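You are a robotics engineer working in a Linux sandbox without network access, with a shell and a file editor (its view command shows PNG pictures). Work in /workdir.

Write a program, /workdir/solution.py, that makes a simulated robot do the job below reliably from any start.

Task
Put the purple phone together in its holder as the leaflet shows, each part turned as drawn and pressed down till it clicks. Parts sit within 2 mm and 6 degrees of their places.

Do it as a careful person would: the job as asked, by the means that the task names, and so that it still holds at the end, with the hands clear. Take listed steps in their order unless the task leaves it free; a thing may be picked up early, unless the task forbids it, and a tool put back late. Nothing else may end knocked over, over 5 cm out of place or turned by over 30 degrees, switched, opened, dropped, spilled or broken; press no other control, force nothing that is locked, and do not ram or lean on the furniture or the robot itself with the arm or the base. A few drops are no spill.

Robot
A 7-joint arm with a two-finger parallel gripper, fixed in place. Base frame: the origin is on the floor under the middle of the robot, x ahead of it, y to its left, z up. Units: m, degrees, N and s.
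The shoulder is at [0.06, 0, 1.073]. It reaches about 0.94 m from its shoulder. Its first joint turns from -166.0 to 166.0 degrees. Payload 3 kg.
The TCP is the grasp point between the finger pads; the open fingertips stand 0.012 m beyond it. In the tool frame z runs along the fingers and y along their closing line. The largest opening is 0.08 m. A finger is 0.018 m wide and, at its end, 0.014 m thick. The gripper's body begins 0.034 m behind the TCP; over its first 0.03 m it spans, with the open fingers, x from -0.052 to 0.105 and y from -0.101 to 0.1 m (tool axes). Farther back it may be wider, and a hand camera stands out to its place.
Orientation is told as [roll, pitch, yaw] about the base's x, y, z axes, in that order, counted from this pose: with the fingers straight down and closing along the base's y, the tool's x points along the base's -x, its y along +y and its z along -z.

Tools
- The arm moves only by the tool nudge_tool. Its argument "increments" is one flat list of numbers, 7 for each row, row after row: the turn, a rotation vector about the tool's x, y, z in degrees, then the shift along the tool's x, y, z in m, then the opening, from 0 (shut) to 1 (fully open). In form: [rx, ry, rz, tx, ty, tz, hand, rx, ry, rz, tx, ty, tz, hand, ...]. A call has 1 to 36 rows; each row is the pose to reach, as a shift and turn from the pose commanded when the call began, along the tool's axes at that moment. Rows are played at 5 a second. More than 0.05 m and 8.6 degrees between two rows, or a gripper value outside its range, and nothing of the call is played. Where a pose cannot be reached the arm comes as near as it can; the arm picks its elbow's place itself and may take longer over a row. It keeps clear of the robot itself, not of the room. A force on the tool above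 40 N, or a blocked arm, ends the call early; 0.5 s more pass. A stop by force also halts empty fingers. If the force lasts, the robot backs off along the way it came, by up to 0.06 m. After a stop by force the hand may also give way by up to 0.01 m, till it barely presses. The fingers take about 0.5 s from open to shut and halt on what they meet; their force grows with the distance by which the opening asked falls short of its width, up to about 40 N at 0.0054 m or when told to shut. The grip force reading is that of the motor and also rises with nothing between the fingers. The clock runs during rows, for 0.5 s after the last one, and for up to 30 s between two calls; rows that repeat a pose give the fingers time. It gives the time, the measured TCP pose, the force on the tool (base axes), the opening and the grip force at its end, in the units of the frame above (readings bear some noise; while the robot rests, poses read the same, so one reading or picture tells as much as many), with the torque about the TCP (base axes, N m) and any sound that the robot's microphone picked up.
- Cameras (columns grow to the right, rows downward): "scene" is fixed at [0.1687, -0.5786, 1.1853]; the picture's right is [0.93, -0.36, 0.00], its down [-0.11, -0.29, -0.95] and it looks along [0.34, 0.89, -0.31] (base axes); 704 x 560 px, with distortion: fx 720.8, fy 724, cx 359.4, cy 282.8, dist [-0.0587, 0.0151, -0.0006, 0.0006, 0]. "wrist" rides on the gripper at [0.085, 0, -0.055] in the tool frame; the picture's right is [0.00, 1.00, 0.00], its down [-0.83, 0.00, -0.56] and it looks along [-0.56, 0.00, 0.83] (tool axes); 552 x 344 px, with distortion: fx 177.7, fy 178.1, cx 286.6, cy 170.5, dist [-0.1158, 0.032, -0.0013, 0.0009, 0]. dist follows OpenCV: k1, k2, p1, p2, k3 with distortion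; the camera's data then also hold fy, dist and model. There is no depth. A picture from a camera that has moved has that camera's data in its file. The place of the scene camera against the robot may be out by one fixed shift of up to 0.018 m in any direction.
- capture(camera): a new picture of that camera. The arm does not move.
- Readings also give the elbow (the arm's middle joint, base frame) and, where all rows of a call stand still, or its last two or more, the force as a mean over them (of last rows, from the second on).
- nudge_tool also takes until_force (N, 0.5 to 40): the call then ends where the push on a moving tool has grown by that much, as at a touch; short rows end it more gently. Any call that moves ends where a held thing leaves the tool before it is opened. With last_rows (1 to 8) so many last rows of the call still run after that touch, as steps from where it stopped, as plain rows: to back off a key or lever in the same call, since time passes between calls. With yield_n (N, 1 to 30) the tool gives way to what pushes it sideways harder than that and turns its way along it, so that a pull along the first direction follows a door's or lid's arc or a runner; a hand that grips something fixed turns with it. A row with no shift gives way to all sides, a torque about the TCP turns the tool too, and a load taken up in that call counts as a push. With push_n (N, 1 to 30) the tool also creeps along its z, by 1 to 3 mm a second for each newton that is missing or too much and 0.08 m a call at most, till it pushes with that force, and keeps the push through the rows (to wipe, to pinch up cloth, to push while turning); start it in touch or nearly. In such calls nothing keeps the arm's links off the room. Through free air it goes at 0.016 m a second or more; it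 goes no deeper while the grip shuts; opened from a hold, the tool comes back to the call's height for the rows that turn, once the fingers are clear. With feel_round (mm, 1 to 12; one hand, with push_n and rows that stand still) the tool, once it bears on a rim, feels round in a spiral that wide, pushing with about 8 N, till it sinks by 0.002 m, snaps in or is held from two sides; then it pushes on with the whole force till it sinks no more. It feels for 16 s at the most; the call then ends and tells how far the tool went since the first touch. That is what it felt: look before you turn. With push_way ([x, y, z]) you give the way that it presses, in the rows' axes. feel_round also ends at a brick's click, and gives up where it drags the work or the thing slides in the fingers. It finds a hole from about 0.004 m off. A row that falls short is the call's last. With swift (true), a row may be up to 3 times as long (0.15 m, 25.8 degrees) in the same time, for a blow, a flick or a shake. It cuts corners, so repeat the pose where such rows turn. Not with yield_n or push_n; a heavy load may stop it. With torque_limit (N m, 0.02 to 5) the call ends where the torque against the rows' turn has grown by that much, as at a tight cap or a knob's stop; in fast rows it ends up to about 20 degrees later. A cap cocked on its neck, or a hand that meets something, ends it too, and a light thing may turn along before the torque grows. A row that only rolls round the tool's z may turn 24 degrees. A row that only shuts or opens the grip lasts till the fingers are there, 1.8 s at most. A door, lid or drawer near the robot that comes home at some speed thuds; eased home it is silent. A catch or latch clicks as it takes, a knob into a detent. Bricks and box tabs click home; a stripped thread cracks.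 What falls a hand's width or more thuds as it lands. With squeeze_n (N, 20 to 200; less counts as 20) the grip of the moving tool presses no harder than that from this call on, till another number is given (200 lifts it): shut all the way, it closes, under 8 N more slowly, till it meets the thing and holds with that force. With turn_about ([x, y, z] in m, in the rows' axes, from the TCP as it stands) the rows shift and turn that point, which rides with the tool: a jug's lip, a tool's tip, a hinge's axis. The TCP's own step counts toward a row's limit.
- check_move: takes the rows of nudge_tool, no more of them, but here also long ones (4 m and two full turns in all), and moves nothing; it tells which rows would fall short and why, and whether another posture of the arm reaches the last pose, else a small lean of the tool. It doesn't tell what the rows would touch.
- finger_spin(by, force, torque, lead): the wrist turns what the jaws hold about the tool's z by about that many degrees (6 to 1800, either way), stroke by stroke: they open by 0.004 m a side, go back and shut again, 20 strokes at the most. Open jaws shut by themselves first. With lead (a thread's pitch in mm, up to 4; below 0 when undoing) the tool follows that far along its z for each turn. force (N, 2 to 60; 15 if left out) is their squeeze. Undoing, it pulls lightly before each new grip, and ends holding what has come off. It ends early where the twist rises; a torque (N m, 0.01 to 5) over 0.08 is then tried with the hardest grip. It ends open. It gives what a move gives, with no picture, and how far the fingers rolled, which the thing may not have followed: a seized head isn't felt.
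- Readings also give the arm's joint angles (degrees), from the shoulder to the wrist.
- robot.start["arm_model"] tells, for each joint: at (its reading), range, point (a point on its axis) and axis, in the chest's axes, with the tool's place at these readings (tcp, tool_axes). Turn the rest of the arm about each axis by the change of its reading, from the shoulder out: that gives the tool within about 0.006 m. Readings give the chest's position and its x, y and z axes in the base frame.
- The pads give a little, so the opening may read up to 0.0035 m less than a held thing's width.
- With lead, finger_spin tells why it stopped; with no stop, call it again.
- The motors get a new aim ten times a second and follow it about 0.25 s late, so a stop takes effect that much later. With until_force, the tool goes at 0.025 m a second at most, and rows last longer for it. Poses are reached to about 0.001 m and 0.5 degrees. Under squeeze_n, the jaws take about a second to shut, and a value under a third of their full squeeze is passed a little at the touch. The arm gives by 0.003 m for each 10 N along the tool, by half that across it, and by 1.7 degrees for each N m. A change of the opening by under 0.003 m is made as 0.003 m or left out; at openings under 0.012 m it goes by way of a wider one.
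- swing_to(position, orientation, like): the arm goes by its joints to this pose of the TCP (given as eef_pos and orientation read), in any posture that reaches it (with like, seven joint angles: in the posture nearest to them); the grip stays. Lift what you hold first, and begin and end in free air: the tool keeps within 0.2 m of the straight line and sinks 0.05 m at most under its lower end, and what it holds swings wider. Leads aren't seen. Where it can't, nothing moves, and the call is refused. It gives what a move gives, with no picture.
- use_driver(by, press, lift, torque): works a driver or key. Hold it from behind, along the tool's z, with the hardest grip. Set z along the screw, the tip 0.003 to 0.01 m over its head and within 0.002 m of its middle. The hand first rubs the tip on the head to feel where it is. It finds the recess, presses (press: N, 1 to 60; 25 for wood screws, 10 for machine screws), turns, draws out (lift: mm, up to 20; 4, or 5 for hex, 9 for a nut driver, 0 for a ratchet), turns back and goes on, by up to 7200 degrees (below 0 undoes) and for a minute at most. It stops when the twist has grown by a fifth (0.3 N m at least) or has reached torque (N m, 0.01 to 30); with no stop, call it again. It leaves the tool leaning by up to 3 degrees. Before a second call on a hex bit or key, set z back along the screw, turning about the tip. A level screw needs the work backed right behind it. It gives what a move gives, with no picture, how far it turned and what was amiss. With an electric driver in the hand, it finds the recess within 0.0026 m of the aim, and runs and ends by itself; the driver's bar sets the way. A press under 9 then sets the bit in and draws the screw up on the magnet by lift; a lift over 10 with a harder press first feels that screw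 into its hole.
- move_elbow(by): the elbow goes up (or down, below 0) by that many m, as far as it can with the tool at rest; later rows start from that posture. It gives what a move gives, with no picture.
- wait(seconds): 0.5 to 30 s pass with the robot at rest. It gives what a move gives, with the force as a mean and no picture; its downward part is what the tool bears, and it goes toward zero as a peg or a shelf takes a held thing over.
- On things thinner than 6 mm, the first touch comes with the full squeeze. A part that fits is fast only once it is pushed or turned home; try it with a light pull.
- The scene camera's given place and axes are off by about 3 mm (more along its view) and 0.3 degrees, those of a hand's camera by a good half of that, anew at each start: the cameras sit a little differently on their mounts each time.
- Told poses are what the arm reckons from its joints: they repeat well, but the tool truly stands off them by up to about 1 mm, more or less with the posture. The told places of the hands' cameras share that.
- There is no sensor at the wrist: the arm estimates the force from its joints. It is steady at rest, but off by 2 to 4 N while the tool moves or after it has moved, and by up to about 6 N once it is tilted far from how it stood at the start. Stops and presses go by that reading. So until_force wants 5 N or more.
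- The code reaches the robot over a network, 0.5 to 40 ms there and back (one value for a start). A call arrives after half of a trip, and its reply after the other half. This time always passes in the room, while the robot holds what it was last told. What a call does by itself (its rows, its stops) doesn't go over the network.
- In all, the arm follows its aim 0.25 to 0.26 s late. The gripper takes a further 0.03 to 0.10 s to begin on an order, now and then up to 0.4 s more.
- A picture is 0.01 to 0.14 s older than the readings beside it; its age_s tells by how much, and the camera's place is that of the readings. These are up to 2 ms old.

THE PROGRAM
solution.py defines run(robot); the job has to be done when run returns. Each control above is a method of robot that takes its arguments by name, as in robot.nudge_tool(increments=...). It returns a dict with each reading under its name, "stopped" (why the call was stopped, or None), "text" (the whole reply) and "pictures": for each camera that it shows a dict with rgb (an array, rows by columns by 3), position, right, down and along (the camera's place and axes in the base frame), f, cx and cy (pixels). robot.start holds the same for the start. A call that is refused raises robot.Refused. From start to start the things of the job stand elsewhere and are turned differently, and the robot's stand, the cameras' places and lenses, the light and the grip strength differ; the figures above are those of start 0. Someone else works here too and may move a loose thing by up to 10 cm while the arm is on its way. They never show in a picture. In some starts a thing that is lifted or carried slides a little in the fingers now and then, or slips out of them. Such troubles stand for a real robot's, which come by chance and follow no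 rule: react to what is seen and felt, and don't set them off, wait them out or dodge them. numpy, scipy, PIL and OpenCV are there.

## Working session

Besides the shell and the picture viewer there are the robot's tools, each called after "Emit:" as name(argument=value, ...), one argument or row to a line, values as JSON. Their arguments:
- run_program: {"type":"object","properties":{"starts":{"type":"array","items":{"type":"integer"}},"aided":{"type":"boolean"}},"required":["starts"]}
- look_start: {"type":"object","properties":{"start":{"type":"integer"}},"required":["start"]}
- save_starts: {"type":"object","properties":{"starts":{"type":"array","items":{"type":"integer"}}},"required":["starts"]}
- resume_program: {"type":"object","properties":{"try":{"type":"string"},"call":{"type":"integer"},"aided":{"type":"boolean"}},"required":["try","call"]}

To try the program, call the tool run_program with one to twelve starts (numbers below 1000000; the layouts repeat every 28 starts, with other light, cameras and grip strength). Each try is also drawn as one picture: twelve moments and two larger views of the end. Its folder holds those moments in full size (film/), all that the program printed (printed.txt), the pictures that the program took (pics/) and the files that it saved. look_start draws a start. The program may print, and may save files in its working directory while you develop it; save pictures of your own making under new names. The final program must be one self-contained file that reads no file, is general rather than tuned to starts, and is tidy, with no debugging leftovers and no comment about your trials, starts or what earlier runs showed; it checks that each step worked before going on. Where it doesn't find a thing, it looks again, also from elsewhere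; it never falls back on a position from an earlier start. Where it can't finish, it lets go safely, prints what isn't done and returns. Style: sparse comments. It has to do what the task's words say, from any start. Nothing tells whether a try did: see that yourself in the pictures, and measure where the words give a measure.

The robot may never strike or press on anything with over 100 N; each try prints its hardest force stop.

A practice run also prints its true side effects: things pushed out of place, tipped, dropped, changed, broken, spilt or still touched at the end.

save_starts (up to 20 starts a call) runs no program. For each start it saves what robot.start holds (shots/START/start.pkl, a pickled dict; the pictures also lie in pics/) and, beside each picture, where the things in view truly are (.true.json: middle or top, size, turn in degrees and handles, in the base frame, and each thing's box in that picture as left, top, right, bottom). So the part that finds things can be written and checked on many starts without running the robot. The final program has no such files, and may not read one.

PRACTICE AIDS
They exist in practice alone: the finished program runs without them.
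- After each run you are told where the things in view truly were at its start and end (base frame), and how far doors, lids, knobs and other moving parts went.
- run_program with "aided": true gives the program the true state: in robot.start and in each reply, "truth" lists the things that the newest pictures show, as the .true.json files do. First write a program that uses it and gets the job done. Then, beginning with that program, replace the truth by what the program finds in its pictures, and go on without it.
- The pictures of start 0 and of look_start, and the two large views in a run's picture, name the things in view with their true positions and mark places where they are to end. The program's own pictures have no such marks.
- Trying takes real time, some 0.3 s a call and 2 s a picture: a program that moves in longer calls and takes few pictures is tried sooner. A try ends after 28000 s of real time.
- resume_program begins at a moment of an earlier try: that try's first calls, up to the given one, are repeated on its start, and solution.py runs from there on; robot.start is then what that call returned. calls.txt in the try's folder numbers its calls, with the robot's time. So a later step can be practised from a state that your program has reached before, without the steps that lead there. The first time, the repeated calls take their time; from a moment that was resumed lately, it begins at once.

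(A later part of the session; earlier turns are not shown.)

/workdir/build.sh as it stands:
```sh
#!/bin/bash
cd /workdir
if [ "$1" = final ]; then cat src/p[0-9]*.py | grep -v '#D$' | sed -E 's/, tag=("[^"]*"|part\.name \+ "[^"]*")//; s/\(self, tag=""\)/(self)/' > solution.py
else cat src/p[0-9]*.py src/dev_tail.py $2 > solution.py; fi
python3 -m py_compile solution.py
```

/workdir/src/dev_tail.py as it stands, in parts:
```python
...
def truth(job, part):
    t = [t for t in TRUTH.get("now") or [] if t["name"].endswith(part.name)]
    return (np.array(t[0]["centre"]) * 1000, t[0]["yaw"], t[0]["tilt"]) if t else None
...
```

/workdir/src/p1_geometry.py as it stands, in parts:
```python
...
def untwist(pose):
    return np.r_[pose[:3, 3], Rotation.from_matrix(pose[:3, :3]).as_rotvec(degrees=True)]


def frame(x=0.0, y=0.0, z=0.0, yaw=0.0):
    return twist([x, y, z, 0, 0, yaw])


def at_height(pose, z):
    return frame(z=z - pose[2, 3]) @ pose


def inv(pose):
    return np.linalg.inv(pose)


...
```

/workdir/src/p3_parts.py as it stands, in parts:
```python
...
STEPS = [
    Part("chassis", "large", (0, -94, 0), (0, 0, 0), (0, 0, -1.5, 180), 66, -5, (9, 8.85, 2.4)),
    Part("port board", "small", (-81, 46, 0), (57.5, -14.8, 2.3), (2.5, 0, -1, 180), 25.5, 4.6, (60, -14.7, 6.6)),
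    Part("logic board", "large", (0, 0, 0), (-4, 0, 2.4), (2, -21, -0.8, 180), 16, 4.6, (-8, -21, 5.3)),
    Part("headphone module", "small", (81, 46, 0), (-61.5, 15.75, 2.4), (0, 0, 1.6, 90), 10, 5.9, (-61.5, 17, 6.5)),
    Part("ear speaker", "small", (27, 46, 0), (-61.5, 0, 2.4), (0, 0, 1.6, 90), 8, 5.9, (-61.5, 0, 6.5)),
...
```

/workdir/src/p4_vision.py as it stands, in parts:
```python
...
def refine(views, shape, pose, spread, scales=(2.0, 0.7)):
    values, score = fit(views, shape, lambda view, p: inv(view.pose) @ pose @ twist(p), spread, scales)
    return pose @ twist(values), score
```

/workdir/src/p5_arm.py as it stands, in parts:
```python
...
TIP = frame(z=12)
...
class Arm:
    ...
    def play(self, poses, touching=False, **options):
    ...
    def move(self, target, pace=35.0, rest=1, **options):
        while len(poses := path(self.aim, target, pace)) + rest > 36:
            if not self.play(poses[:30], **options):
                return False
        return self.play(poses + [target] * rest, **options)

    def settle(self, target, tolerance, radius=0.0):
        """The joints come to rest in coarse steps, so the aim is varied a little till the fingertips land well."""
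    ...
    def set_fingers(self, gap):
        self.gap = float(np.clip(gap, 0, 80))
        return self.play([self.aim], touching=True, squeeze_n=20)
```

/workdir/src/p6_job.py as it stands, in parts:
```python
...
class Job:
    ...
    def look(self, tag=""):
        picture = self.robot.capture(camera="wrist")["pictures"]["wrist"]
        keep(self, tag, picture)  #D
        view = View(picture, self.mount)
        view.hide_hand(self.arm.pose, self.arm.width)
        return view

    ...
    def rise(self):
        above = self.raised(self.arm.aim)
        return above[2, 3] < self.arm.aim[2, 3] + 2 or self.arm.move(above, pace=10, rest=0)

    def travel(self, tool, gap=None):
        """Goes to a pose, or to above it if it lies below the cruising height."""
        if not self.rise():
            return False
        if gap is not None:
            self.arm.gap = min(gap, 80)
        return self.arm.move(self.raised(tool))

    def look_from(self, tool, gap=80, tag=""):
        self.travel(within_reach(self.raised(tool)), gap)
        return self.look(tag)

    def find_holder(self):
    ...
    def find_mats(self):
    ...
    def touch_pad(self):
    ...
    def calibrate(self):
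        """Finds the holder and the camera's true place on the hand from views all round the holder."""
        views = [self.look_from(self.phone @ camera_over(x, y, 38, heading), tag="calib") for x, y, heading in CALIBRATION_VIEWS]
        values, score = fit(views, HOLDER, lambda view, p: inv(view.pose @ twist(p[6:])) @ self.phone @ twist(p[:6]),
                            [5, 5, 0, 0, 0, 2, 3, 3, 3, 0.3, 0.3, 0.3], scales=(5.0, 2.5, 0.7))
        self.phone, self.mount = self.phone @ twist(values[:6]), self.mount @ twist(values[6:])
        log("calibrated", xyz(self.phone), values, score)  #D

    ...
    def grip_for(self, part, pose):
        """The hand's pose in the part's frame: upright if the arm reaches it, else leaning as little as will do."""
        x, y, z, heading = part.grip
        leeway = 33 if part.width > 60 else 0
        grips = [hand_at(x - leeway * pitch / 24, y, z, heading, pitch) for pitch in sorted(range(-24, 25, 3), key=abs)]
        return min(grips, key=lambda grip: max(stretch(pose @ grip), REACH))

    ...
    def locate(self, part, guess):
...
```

```bash
cd /workdir && cat src/p2_shapes.py; cat dev.py summ.py x1.py; ls runs; ls runs/018_start0
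```

```text
# ---------------------------------------------------------------- the kit
# A shape is a list of rounded boxes (x, y, length, width, radius, foot, top, colour), lowest first.

def slab(length, width, radius, top, colour, x=0, y=0, foot=0):
    return x, y, length, width, radius, foot, top, colour


def mark(x, y, length, width, z, colour, radius=0.2):
    return x, y, length, width, radius, z, z, colour


def disc(x, y, diameter, z, colour):
    return mark(x, y, diameter, diameter, z, colour, diameter / 2)


def camera_module(size, colour):
    return [slab(size, size, 0.6, 3, "black"), mark(0, 0, size - 0.3, size - 0.3, 3, colour),
            slab(0.78 * size, 0.78 * size, 0.39 * size, 3.6, "lens", foot=3), disc(0, 0, 0.56 * size, 3.7, "glass")]


def shield(length, width, holes):
    return [slab(length, width, 0.6, 2.15, "steel")] + [disc(x, y, 1, 2.15, "black") for x, y in holes]


def fence(x, y, length, width):
    return [slab(length - 2.5, 0.9, 0.1, 2.6, "tin", x, y + side * width / 2, 1.3) for side in (-1, 1)] + \
        [slab(0.9, width - 2.5, 0.1, 2.6, "tin", x + side * length / 2, y, 1.3) for side in (-1, 1)]


def card_reader(x, width):
    return [slab(13, width, 0.3, 2.8, "chip", x, -21, 1.3)] + \
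        [mark(x + i * 3.5, -21 + j * 2, 2.3, 1.3, 2.8, "gold") for i in (-1, 0, 1) for j in (-1, 1)]


CORNERS = [(i, j) for i in (-1, 1) for j in (-1, 1)]
SCREWS = [disc(93 * i, 43 * j, size, -6.85, colour) for size, colour in ((7.8, "silver"), (3.3, "black"))
          for i, j in CORNERS]
HOLDER = [slab(202.5, 102.5, 6, -7.8, "slate", foot=-13.8), disc(-84.5, 0, 12, -7.8, "red"),
          mark(0, -45.7, 55, 5, -7.8, "tin"), *SCREWS, slab(126, 50, 2, 0, "chip", foot=-7.8),
          *[slab(22, 6, 0.3, 3.1, "steel", 59.1 * i, 36.4 * j, -7.8) for i, j in CORNERS],
          *[slab(6, 22, 0.3, 3.1, "steel", 73.3 * i, 22 * j, -7.8) for i, j in CORNERS]]
CHASSIS_MARKS = [mark(-43, 15.85, 16, 20, 1.85, "yellow", 0.5), mark(9, 8.85, 72, 34, 1.85, "black"),
                 mark(-6, -21.1, 32, 8, 1.85, "pink", 1)]
BOARD_MARKS = [mark(-39, 17, 10.5, 12.5, 1.4, "chip"), mark(-11, -21, 23.5, 5.4, 1.4, "chip"),
               mark(-39, -3, 8, 8, 1.4, "black"), mark(-39, -19, 10, 10, 1.4, "black"),
               mark(-39, -3, 5.5, 5.5, 1.4, "gold"), mark(-39, -19, 5.5, 5.5, 1.4, "gold"),
               mark(47.5, -21.1, 2.7, 8.1, 1.4, "gold"), *card_reader(15.5, 10), *card_reader(34, 9),
               *fence(-39, 17, 18.6, 20.6), *fence(-39, -3, 11.6, 11.6), *fence(-39, -19, 13.6, 13.6),
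               *fence(-11, -21, 31.6, 13.6)]
SHAPES = {
    "chassis": [slab(140, 66, 9, 3.6, "silver"), *CHASSIS_MARKS, mark(-61.5, 15.7, 8.6, 7.6, 2, "grey"),
                mark(-61.5, 0, 6.6, 12.6, 2, "grey"), mark(-61.5, -16, 7.6, 7.6, 2, "grey"),
                disc(57.5, 23.6, 7.6, 2, "grey"), mark(57.9, 8.2, 13.6, 14.6, 2, "grey"),
                mark(57.5, -14.8, 13.6, 24.2, 2, "grey")],
    "port board": [slab(15, 25.5, 0.5, 1.3, "green"), mark(-4, -6.3, 2.7, 8.2, 1.5, "gold"),
                   slab(7, 8.8, 0.8, 4.3, "steel", 4, 6.2, 1.3)],
    "logic board": [slab(22, 58, 0.5, 1.3, "teal", x=-39), slab(100, 16, 0.5, 1.3, "teal", y=-21), *BOARD_MARKS],
    "headphone module": [slab(10, 9, 1, 4, "white"), mark(3.15, 0, 2.5, 6.9, 4, "orange")],
    "ear speaker": [slab(7.9, 13.9, 1.5, 3.9, "black"), mark(0, 0, 4.6, 10.5, 4, "steel", 2.2)],
    "selfie camera": camera_module(8.9, "blue"),
    "coin motor": [slab(9, 9, 4.5, 4, "steel"), disc(0, 0, 6.4, 4.1, "red")],
    "speaker block": [slab(14.9, 15.9, 2, 4.9, "black"), mark(0, 0, 10.1, 12.1, 5, "copper", 3),
                      mark(0, 0, 5.9, 7.9, 5, "chip", 1.8)],
    "square shield": shield(17, 19, [(5 * i, 4.75 * j) for i in (-1, 0, 1) for j in (-1, 1)]),
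    "zoom camera": camera_module(9.9, "brass"),
    "wide camera": camera_module(12, "steel"),
    "memory card": [slab(15, 11, 0.8, 0.7, "red"), mark(-5, 0, 4, 9.6, 0.7, "white")],
    "micro sim": [slab(15, 12, 0.8, 0.7, "yellow"), mark(-4.9, 0, 3.5, 10.1, 0.7, "navy")],
    "long shield": shield(30, 12, [(4.6 * (i - 2.5), 3 * j) for i in range(6) for j in (-1, 1)]),
    "link board": [slab(15, 11, 0.5, 2.3, "black"), mark(0, 0, 14.8, 10.7, 2.3, "steel"),
                   mark(0, 0, 6.3, 10.4, 2.3, "orange")],
    "pouch battery": [slab(75.6, 37.6, 1.5, 4, "black"), mark(-32, 0, 9.8, 34.4, 4, "yellow", 1),
                      mark(5.1, 0, 62.4, 34.4, 4, "white", 1)],
    "antenna cover": [slab(7.6, 2.2, 0.3, 4.5, "grey", y=-24), slab(7.6, 2.2, 0.3, 4.5, "grey", y=24),
                      slab(7.6, 50, 0.6, 5.7, "tin", foot=4.5),
                      *[mark(x * s, y * s, length, width, 5.7, "brass") for s in (-1, 1)
                        for x, y, length, width in ((0, 20.9, 5.2, 1.3), (2, 14.5, 1.3, 14), (-2, 12, 1.3, 19))]],
    "charging coil": [slab(75.6, 37.6, 0.5, 0.85, "black"), mark(-26.9, 0, 20.4, 12.5, 0.9, "orange"),
                      disc(5.1, 0, 35.1, 0.9, "copper"), disc(5.1, 0, 12.7, 0.9, "black")],
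    "back shell": [slab(140.2, 66.1, 9, 5.2, "purple"), mark(28, 0, 29, 4, 5.2, "lilac"),
                   disc(-43, -3, 9.4, 4.9, "mat"), disc(-43, -19, 9.4, 4.9, "mat")],
    "camera bezel": [slab(17, 33, 3.5, 2.1, "steel"), mark(0, 0, 16.2, 32.3, 2.1, "black", 3),
                     *[disc(0, y, size, 2.1, colour) for size, colour in ((11.2, "silver"), (9, "black"), (4.4, "navy"))
                       for y in (-8, 8)]],
}
import pickle,json,time,glob,sys
for f in sorted(glob.glob('/workdir/src/p[0-9]*.py')): exec(compile(open(f).read(),f,'exec'))
np.set_printoptions(precision=2,suppress=True,linewidth=170)
def xyz(T): return np.r_[T[:3,3],yaw_of(T)]
def load(run):
    out=[]
    with open(glob.glob(f'/workdir/runs/{run}*')[0]+'/pics.pkl','rb') as f:
        while True:
            try: d=pickle.load(f)
            except EOFError: return out
            v=View(d['pic'],d['mount']); v.hide_hand(d['tool'],d['width']); v.__dict__.update({k:d[k] for k in d if k!='pic'}); out.append(v)
def outline(im,v,shape,pose,z,off=(0,0),col=(255,0,255)):
    for x,y,a,b,r,foot,top,_ in shape:
        t=np.radians(np.arange(0,360,15)+7.5); pts=np.c_[x+np.sign(np.cos(t))*(a/2-r)+r*np.cos(t),y+np.sign(np.sin(t))*(b/2-r)+r*np.sin(t),t*0+top]
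        pts=np.concatenate([np.linspace(p,q,4) for p,q in zip(pts,np.roll(pts,-1,0))])
        uv=(v.pixels(apply(inv(v.pose)@pose,pts))-off+.5)*z-.5; cv2.polylines(im,[np.int32(uv*16)],True,col,1,cv2.LINE_AA,4)
def tile(v,crop=(0,0,552,344),z=1.5,over=(),label=None):
    im=cv2.resize(v.rgb[crop[1]:crop[3],crop[0]:crop[2]],None,fx=z,fy=z,interpolation=cv2.INTER_CUBIC); im=(255*np.clip(im/255,0,1)**(1/1.5)).astype(np.uint8).copy()
    for shape,pose in over: outline(im,v,shape,pose,z,crop[:2])
    cv2.putText(im,label or v.tag,(4,14),0,0.5,(255,255,0),1); return im
def sheet(ims,n=2,out='tmp/sheet.png'):
    ims=list(ims)
    while len(ims)%n: ims.append(ims[0]*0)
    cv2.imwrite(out,np.vstack([np.hstack(ims[k:k+n]) for k in range(0,len(ims),n)])[...,::-1])
PART={p.name:p for p in STEPS}
import sys,re,glob
for d in sorted(glob.glob(f'runs/{sys.argv[1]}_*')):
    print('==',d); row=''
    for l in open(d+'/printed.txt'):
        l=l.rstrip(); b=l[5:]
        if re.match(r'[a-z]',b) and not re.search(r'\[',b): print(row); row=b[:9].ljust(10)
        elif 'calibrated' in b or b.startswith('phone'): print(b)
        elif 'refine' in b: m=re.findall(r'\[([^\]]*)\]',b); row+=' z%5.2f'%float(m[0].split()[2])
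        elif 'gripped' in b: t=b.split(); m=re.findall(r'\[([^\]]*)\]',b); row+=' dw%5.1f f%4.0f ez%5.2f'%(float(t[2])-float(t[1]),float(t[3]),float(m[0].split()[2]))
        elif b.startswith('  held'): m=re.search(r'truth \(array\(\[(.*?)\]\), np.float64\((.*?)\), (\d+)',b); row+=(' held [%s] %4.0f t%-3s'%(m.group(1).replace(' ','').ljust(17),float(m.group(2)),m.group(3)) if m else '')
        elif 'release' in b: row+=' rel '+re.findall(r'\[[^\]]*\]',b)[0]
        elif b.startswith('  press'): t=re.findall(r'\(([-\d.]+), (-?\d+)\)',b); row+=f' {b.split()[1]} {t[-1][1]}N'
        elif '>>' in b and 'snap' not in b: row+='\n      '+b[:110]+'\n          '
    print(row)
from dataclasses import replace
def exp(self):
    self.find_holder(); self.touch_pad(); self.calibrate(); self.find_mats()
    P={p.name:p for p in STEPS}; arm=self.arm; rng=np.random.default_rng(0)
    for name,h in (("memory card",.7),("square shield",2.15),("link board",2.3),("micro sim",.7),("long shield",2.15)):
        part=P[name]; pose=self.mats["small"]@frame(*part.rest[:2],0,part.rest[2]); home=None
        for e,off in ((2.3,0),(3.3,0),(4.5,0),(2.3,.8),(3.3,.8),(4.5,.8),(3.3,0),(2.3,0),(6,0)):
            part=replace(part,grip=(*part.grip[:2],h-e,part.grip[3]))
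            pose=self.locate(part,pose if home is None else home)
            if home is None: home=pose
            grip=self.grip_for(part,pose); T=at_height(pose,home[2,3])@grip@frame(0,off)
            self.travel(T,part.width+7); arm.settle(T,0.3,tries=4); err=untwist(inv(T)@arm.pose)
            arm.set_fingers(0); w=arm.width; g=arm.reply["grip_force"]; arm.move(frame(z=4)@T,pace=10)
            self.look(f"{name} {e} {off} held"); t=truth(self,part)
            print("TRIAL",name,"e",e,"off",off,"err",err[:3],"w",round(w-part.width,1),round(arm.width-part.width,1),g,"tilt",t and t[2],"z",t and t[0][2]-4,flush=True)
            arm.settle(frame(z=0.6)@home@grip,0.4,tries=2); arm.set_fingers(part.width+5); self.rise()
Job.run=exp
002_start1
003_start1
004_start1
005_start1
006_start1
007_start1
008_start1
009_start1
010_start1
011_start1
012_start1
013_start1
014_start1
015_start13
016_start13
017_start13
018_start0
018_start13
018_start2
018_start4
calls.txt
film
film.png
pics
pics.pkl
printed.txt
solution.py
```

View /workdir/start0/pics/000_scene.png

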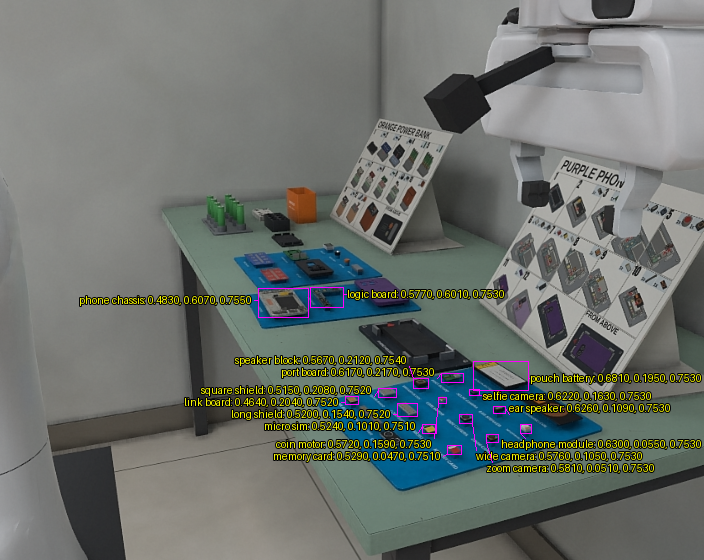

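View /workdir/tmp/leaf.png

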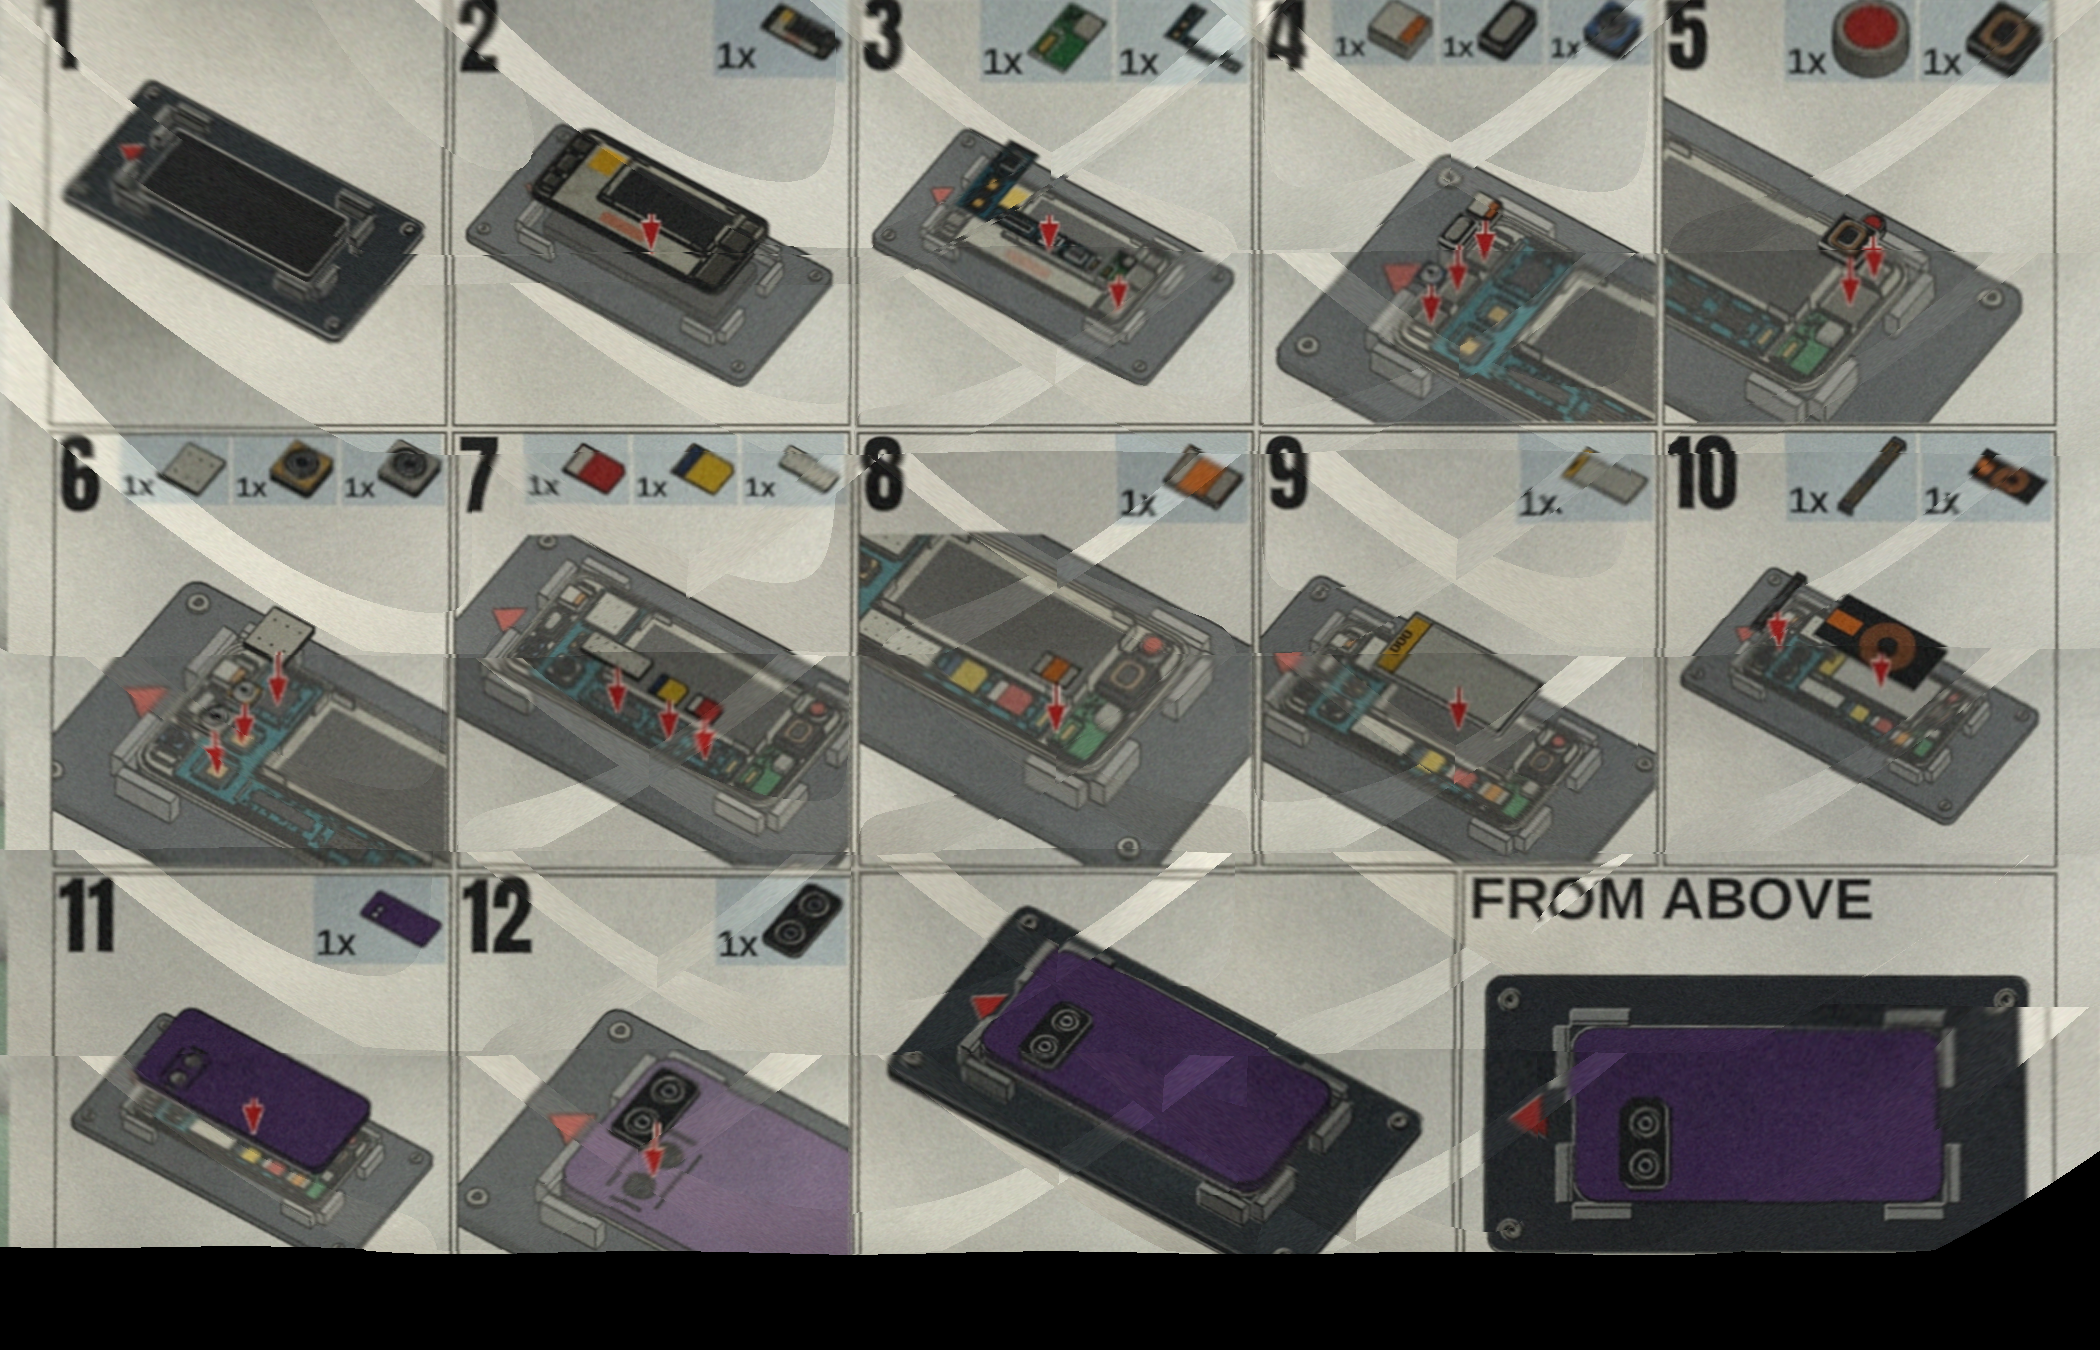

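```bash
cd /workdir && python3 summ.py 018; sed -n 1,200p runs/018_start4/printed.txt | tail -30; tail -20 runs/018_start4/calls.txt | cut -c1-250
```

```text
== runs/018_start0
calibrated [624.65 360.66 753.8  -89.94] [-2.    1.66  0.    0.    0.    0.15 -0.42  0.96 -3.63  0.02  0.29 -0.09] 0.59

phone [0.18 0.42 0.05 0.08] 0.61
chassis    z-0.06 dw -0.5 f  20 ez 0.44 held [0.85,-0.14,3.66  ]   -0 t0   rel [-0.18  0.08  1.54  0.04] False 36N
port boar  z 0.30 dw -0.8 f  19 ez 0.10 held [0.46,0.5,2.5     ]    1 t0   rel [ 0.27 -0.57  3.5  -0.03] True 11N
phone [-0.21 -0.21 -0.55  0.16] 0.3
logic boa  z 0.07 dw -0.9 f  19 ez 0.09 held [1.19,0.53,1.47   ]    0 t0   rel [0.57 0.39 3.71 0.11] True 16N
headphone  z 0.37 dw -1.0 f  24 ez 0.17 held [0.1,0.01,2.63    ]    1 t3   rel [ 0.02 -0.09  1.77 -0.1 ] True 11N
ear speak  z-0.20 dw -1.0 f  21 ez-0.00 held [0.33,0.01,3.5    ]   -0 t1   rel [-0.27  0.06  1.7  -0.1 ] True 11N
selfie ca  z 0.30 dw -1.1 f  25 ez 0.30 held [0.41,1.2,2.51    ]   -0 t2   rel [-0.16  0.1   2.8   0.08] True 14N
coin moto  z 0.50 dw -1.3 f  31 ez-0.19 held [0.72,1.04,2.1    ]   -5 t2   rel [-0.16  0.06  1.3   0.1 ] True 2N
speaker b  z 0.71 dw -0.9 f  19 ez-0.00 held [1.,0.04,3.09     ]    1 t1   rel [-0.01  0.05  2.01 -0.01] True 23N
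square sh  z 0.36 dw -1.2 f  19 ez-0.04 held [1.08,0.42,2.23   ]   -0 t9   rel [-0.23  0.05  1.46  0.14] True 10N
zoom came  z 0.18 dw -1.1 f  26 ez 0.08 held [0.48,0.42,2.72   ]    0 t1   rel [0.03 0.15 1.98 0.14] True 11N
wide came  z 0.14 dw -0.8 f  17 ez 0.64 held [0.81,0.25,4.07   ]    1 t4   rel [ 0.19 -0.06  2.43  0.08] True 10N
memory ca  z 0.87 dw -1.0 f  18 ez-0.64
         >> stopped in row 2: the held thing left the tool; the commanded pose is now the measured one None [] [-24.
           held [283.74,-81.78,-34.46]    3 t0   rel [-0.09 -0.01  2.67 -0.09] False 32N
back (mos 
e "<froze 
e "<froze 
e "soluti 
ef run(ro 
e "soluti 
ob(robot) 
e "soluti 
elf.insta 
e "soluti 
aise Trou 
path>.Tro 
== runs/018_start13
calibrated [674.91 359.88 754.18 -89.99] [-1.25 -1.97  0.    0.    0.    0.04 -0.94 -1.41 -0.21  0.35  0.29  0.02] 0.55

phone [0.18 0.15 0.16 0.08] 0.5
chassis    z-0.12 dw -0.5 f  20 ez 0.16 held [-0.03,-0.49,3.93 ]    0 t0   rel [-0.1   0.05  1.18 -0.09] False 32N
port boar  z-0.29 dw -1.1 f  20 ez 0.30 held [0.26,-0.34,2.81  ]    1 t5   rel [-0.01 -0.1   3.81  0.06] True 12N
phone [-0.36 -0.04 -0.6   0.08] 0.26
logic boa  z-0.01 dw -0.9 f  19 ez-0.46 held [-0.19,-0.5,2.16  ]   -0 t0   rel [-0.04  0.14  3.18 -0.04] True 16N
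headphone  z 0.18 dw -1.0 f  21 ez-0.13 held [-0.44,0.47,2.43  ]    0 t1   rel [ 0.29 -0.03  1.98  0.1 ] True 9N
ear speak  z 0.04 dw -1.0 f  22 ez 0.03 held [-0.34,0.04,3.27  ]    0 t0   rel [-0.02  0.02  1.64 -0.1 ] True 8N
selfie ca  z-0.03 dw -0.9 f  21 ez-0.25 held [0.09,-0.26,2.95  ]   -0 t0   rel [ 0.07 -0.41  2.27  0.02] True 9N
coin moto  z 0.38 dw -1.2 f  33 ez-0.23 held [0.21,-0.14,3.84  ]   -0 t27  rel [-0.1  -0.05  1.67  0.03] True 6N
speaker b  z-0.82 dw -1.0 f  20 ez 0.26 held [0.25,-0.53,3.54  ]   -1 t1   rel [ 0.05  0.08  2.98 -0.25] True 8N
square sh  z-0.38 dw -1.2 f  20 ez-0.39 held [-0.07,-0.24,2.4  ]    0 t8   rel [0.04 0.14 1.02 0.03] True 9N
zoom came  z-0.42 dw -1.0 f  21 ez 0.16 held [0.01,0.14,3.23   ]   -0 t2   rel [0.17 0.23 2.38 0.2 ] True 6N
wide came  z-0.25 dw -0.9 f  18 ez 0.32 held [0.44,-0.94,3.67  ]   -0 t3   rel [-0.27  0.02  2.54 -0.08] True 11N
memory ca  z-0.29 dw -1.6 f  22 ez 0.09 held [-0.14,0.33,2.2   ]    0 t17  rel [ 0.11 -0.01  3.71  0.26] True -1N
micro sim  z-0.21 dw -1.3 f  18 ez 0.37 held [-0.11,0.3,0.83   ]    0 t7   rel [-0.1  -0.07  3.59 -0.03] True 4N
long shie  z 0.03 dw -1.2 f  19 ez 0.63 held [0.41,0.06,2.09   ]    0 t9   rel [ 0.06  0.1   2.63 -0.16] True 10N
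link boar  z-0.40 dw-13.2 f  21 ez-0.42 held [-0.07,-0.22,9.52 ]   38 t90  rel [ 0.22  0.05  2.82 -0.32] False 31N
back (mos 
e "<froze 
e "<froze 
e "soluti 
ef run(ro 
e "soluti 
ob(robot) 
e "soluti 
elf.insta 
e "soluti 
aise Trou 
path>.Tro 
== runs/018_start2
calibrated [293.55 591.11 755.2  -45.05] [-3.97  2.71  0.    0.    0.   -0.19  2.02  1.94 -0.14 -0.21  0.12  0.09] 0.61

phone [ 0.28 -0.27  0.32  0.06] 0.6
chassis    z-0.11 dw -0.5 f  18 ez-0.01 held [0.9,-0.45,2.81   ]    0 t0   rel [0.24 0.55 1.49 0.15] False 32N
port boar  z 0.17 dw -0.7 f  17 ez 0.08 held [0.38,-0.24,0.82  ]   -0 t0   rel [-0.13 -0.23  3.68  0.07] True 11N
phone [-0.68  0.4  -0.42  0.05] 0.28
logic boa  z 0.13 dw -0.9 f  20 ez-0.07 held [0.32,-0.2,1.48   ]    1 t2   rel [ 0.09  0.09  3.12 -0.17] True 18N
headphone  z 0.08 dw -0.9 f  18 ez 0.08 held [0.61,-0.68,1.63  ]   -0 t1   rel [-0.16  0.12  2.68  0.27] True 12N
ear speak  z 0.41 dw -0.9 f  20 ez-0.29 held [0.09,-1.01,0.88  ]   -0 t1   rel [-0.09 -0.31  1.81 -0.04] True 7N
selfie ca  z 0.36 dw -0.9 f  18 ez 0.36 held [0.66,-0.7,1.34   ]   -1 t0   rel [-0.14 -0.16  3.06  0.06] True 16N
coin moto  z 0.41 dw -1.5 f  23 ez-0.49 held [0.18,-1.33,-0.12 ]   -0 t0   rel [0.14 0.15 1.41 0.07] True 0N
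speaker b  z-0.04 dw -0.9 f  19 ez-0.04 held [0.65,-1.05,1.95  ]    0 t1   rel [ 0.15 -0.22  2.45 -0.08] True 9N
square sh  z-0.07 dw -1.1 f  18 ez-0.08 held [0.04,-0.45,0.48  ]   -0 t7   rel [ 0.22  0.08  1.22 -0.03] True 12N
zoom came  z-0.08 dw -0.9 f  17 ez 0.52 held [1.32,-0.56,0.98  ]   -0 t1   rel [ 0.02 -0.05  2.02  0.05] True 11N
wide came  z-0.10 dw -0.9 f  20 ez-0.31 held [-0.13,-0.15,1.49 ]   -0 t2   rel [-0.   -0.18  1.78 -0.22] True 8N
memory ca  z-0.06 dw -1.0 f  17 ez 0.44 held [1.05,-0.99,-0.65 ]    0 t0   rel [-0.17 -0.2   3.74 -0.19] True 0N
micro sim  z 0.02 dw -1.3 f  16 ez-0.08 held [0.9,-0.99,-0.72  ]    0 t7   rel [ 0.1  -0.06  3.12  0.08] True 4N
long shie  z-0.04 dw -1.0 f  18 ez 0.06 held [0.66,-1.02,-0.17 ]   -0 t0   rel [ 0.13  0.08  2.15 -0.09] True 8N
link boar  z 0.07 dw -1.1 f  17 ez-0.52 held [-0.12,-0.65,2.24 ]    0 t8   rel [-0.07 -0.06  2.6  -0.02] True 10N
pouch bat  z 0.19 dw -0.5 f  18 ez-0.21 held [0.41,-0.52,1.21  ]   -0 t1   rel [ 0.04 -0.05  3.09  0.11] True 20N
antenna c  z 0.03 dw -0.6 f  18 ez 0.03 rel [ 0.12 -0.08  1.13  0.06] True 9N
charging   z 0.72 dw -0.5 f  18 ez-0.18 rel [-0.13 -0.21  1.42 -0.11] True 14N
back shel  z 0.11 dw -0.3 f  18 ez 0.07 rel [ 0.11  0.2   1.81 -0.04] True 27N
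camera be  z-0.43 dw -0.9 f  18 ez-0.03 rel [0.14 0.26 1.47 0.14] True 15N
== runs/018_start4
calibrated [222.49 590.91 754.88 -45.02] [ 0.3   1.02  0.    0.    0.    0.08 -0.86  0.97  0.75 -0.11  0.05 -0.09] 0.58

phone [ 0.18 -0.12  0.4   0.04] 0.61
chassis    z 0.41 dw -0.4 f  18 ez 0.19 held [0.89,-0.58,3.11  ]    0 t0   rel [ 0.    0.1   1.21 -0.21] False 34N
port boar  z 0.43 dw -1.1 f  17 ez 0.63 held [-0.46,-0.12,1.68 ]   -0 t6   rel [ 0.03  0.05  4.01 -0.35] True 9N
phone [-0.12  0.02 -0.49  0.11] 0.31
logic boa  z 0.49 dw -0.8 f  17 ez 0.07 held [0.24,-0.3,1.83   ]    0 t2   rel [ 0.13  0.91  2.99 -0.18] True 11N
headphone  z 0.34 dw -0.8 f  23 ez 0.32 held [0.28,-0.32,1.88  ]    1 t5   rel [-0.09 -0.22  2.44 -0.18] True 9N
ear speak  z-0.22 dw -1.2 f  34 ez 0.36 held [-0.3,-0.08,2.44  ]   -0 t0   rel [-0.16  0.02  1.78 -0.32] True 6N
selfie ca  z 0.33 dw -1.0 f  26 ez-0.08
         >> stopped in row 9: the held thing left the tool; the commanded pose is now the measured one None [] [57.3
           held [-18.32,6.09,-23.09]  187 t81  rel [ 0.02 -0.07  2.43  0.36] False 30N
back (mos 
e "<froze 
e "<froze 
e "soluti 
ef run(ro 
e "soluti 
ob(robot) 
e "soluti 
elf.insta 
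e "soluti 
aise Trou 
path>.Tro 
 146   press True 6.5 [(7.4, -1), (7.2, 3), (6.1, 6)] [-1.12 -1.99  8.21] [0.14 0.05]
 146 selfie camera
 147   search [ 0.  -0.5  0.   0. ] 0.89
 148   refine [ 0.2  -0.48  0.33  0.43] 0.8 [370.9  451.35 752.42 -56.82] (array([371., 451., 753.]), -57.0, 0)
 149    settle 2 [ 0.03  0.31 -0.18 -0.3  -0.2  -0.12] [-1.78 -0.69 -1.44]
 149   gripped 9 8.0 26.2 [ 0.38 -0.02 -0.08 -0.2  -0.3  -0.12] pitch 0.0 470.1 [35.1, 34.1, 17.8, 124.8, -24.4, 24.1, 39.2]
 151    >> stopped in row 9: the held thing left the tool; the commanded pose is now the measured one None [] [57.3, 42.2, 23.6, 106.4, -26.7, 36.6, 52.1]
 151   held 0.0 [ 0.  0.  0. -0.] 0.0 truth (array([-18.32,   6.09, -23.09]), np.float64(187.1164888153802), 81)
 152    settle 4 [ 0.1  -0.02  0.22 -0.   -0.1  -0.36] [-2.25 -0.74 -0.91]
 152   release 0.0 [ 0.02 -0.07  2.43  0.36]
 153   placed [-0.41  0.42  0.    0.44] 0.21 truth (array([-19.  ,   5.26,  -8.48]), np.float64(139.97590569874458), 90)
 159   press False 6.7 [(6.9, -1), (5.2, -1), (5.0, 4), (4.2, 7), (4.0, 11), (3.9, 16), (3.8, 21), (3.7, 24), (3.5, 30)] [-1.24 -3.94 31.3 ] [-0.11  0.26]
 160   failed [-0.32  0.61  0.    1.07] 0.35 truth (array([-19.  ,   5.26,  -8.48]), np.float64(139.97590569874458), 90)
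Traceback (most recent call last):
  File "solution.py", line 756, in run
    def run(robot): _run(Spy(robot))
                    ~~~~^^^^^^^^^^^^
  File "solution.py", line 723, in run
    Job(robot).run()
    ~~~~~~~~~~~~~~^^
  File "solution.py", line 718, in run
    self.install(part)
    ~~~~~~~~~~~~^^^^^^
  File "solution.py", line 705, in install
    raise Trouble(part.name)
<run_path>.Trouble: selfie camera
201 245.3 s nudge_tool
202 246.2 s nudge_tool
203 247.2 s nudge_tool
204 247.2 s capture
205 248.2 s nudge_tool
206 249.0 s nudge_tool
207 250.3 s nudge_tool
208 251.5 s nudge_tool
209 252.6 s nudge_tool
210 253.8 s nudge_tool
211 254.9 s nudge_tool
212 256.1 s nudge_tool
213 257.2 s nudge_tool
214 258.4 s nudge_tool
215 259.5 s nudge_tool
216 260.7 s nudge_tool
217 262.0 s nudge_tool
218 262.1 s capture
219 265.3 s nudge_tool
220 265.3 s capture
```

```bash
cd /workdir && cat > x3.py <<'EOF'
from dataclasses import replace
def close(arm, mode, w):
    if mode=="sq20": arm.set_fingers(0)
    elif mode=="sq40": arm.gap=0; arm.play([arm.aim],touching=True,squeeze_n=200)
    elif mode=="pos": arm.gap=w-1.8; arm.play([arm.aim],touching=True,squeeze_n=200)
    elif mode=="light": arm.gap=w-0.5; arm.play([arm.aim],touching=True,squeeze_n=200)
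    elif mode=="two":
        arm.gap=w+0.2; arm.play([arm.aim],touching=True,squeeze_n=200); arm.first=arm.width-w; arm.set_fingers(0)
    elif mode=="near":
        arm.gap=w+2; arm.play([arm.aim],touching=True,squeeze_n=200); arm.first=arm.width-w; arm.set_fingers(0)
def exp(self):
    self.find_holder(); self.touch_pad(); self.calibrate(); self.find_mats()
    P={p.name:p for p in STEPS}; arm=self.arm
    modes=["sq20","pos","light","two","near","sq40"]
    zs=[]
    for name in ("zoom camera","wide camera","selfie camera","ear speaker","headphone module"):
        part=P[name]; zs.append(self.locate(part,self.mats["small"]@frame(*part.rest[:2],0,part.rest[2]))[2,3])
    z=np.mean(zs+[self.mats["small"][2,3]]); print("Z",zs,z,self.mats["small"][2,3])
    for name,grip,w in (("square shield",(0,0,-1.2,180),19),("long shield",(0,0,-1.2,180),12),("link board",(0,0,-1.2,90),15),("micro sim",(0,0,-2.2,180),12),("memory card",(0,0,-2.2,180),11)):
        part=replace(P[name],grip=grip,width=w); home=pose=at_height(self.locate(part,self.mats["small"]@frame(*part.rest[:2],0,part.rest[2])),z)
        for k in range(12):
            mode=modes[k%6]; arm.first=None
            if k:
                v=self.look_from(pose@self.grip_for(part,pose),w+7,"pre"); pose,sc=refine([v],part.shape,home,[1,1,0,0,0,3]); t=truth(self,part)
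                if not t or t[2]>3 or abs(t[0][2]-752)>2: print("LOST",name,t); break
            g=self.grip_for(part,pose); T=pose@g
            self.travel(T,w+7); arm.settle(T,0.25); err=(arm.pose@TIP-T@TIP)[:3,3]; e2=untwist(inv(T)@arm.pose)
            close(arm,mode,w); w1=arm.width; gf=arm.reply["grip_force"]; arm.move(frame(z=4)@T,pace=10)
            self.look(f"{name} {mode} held"); t=truth(self,part)
            print("TRIAL",name.replace(" ","_"),mode,"f",-grip[2],"ez %.2f ey %.2f"%(err[2],e2[1]),"w %.1f %.1f"%(w1-w,arm.width-w),"F",gf,"tilt",t and t[2],"z",t and t[0][2]-4,arm.first,flush=True)
            arm.settle(frame(z=0.6)@home@g,0.4); arm.set_fingers(max(w+5,12.5)); self.rise()
Job.run=exp
EOF
./build.sh dev x3.py
```

```text
(no output)
```

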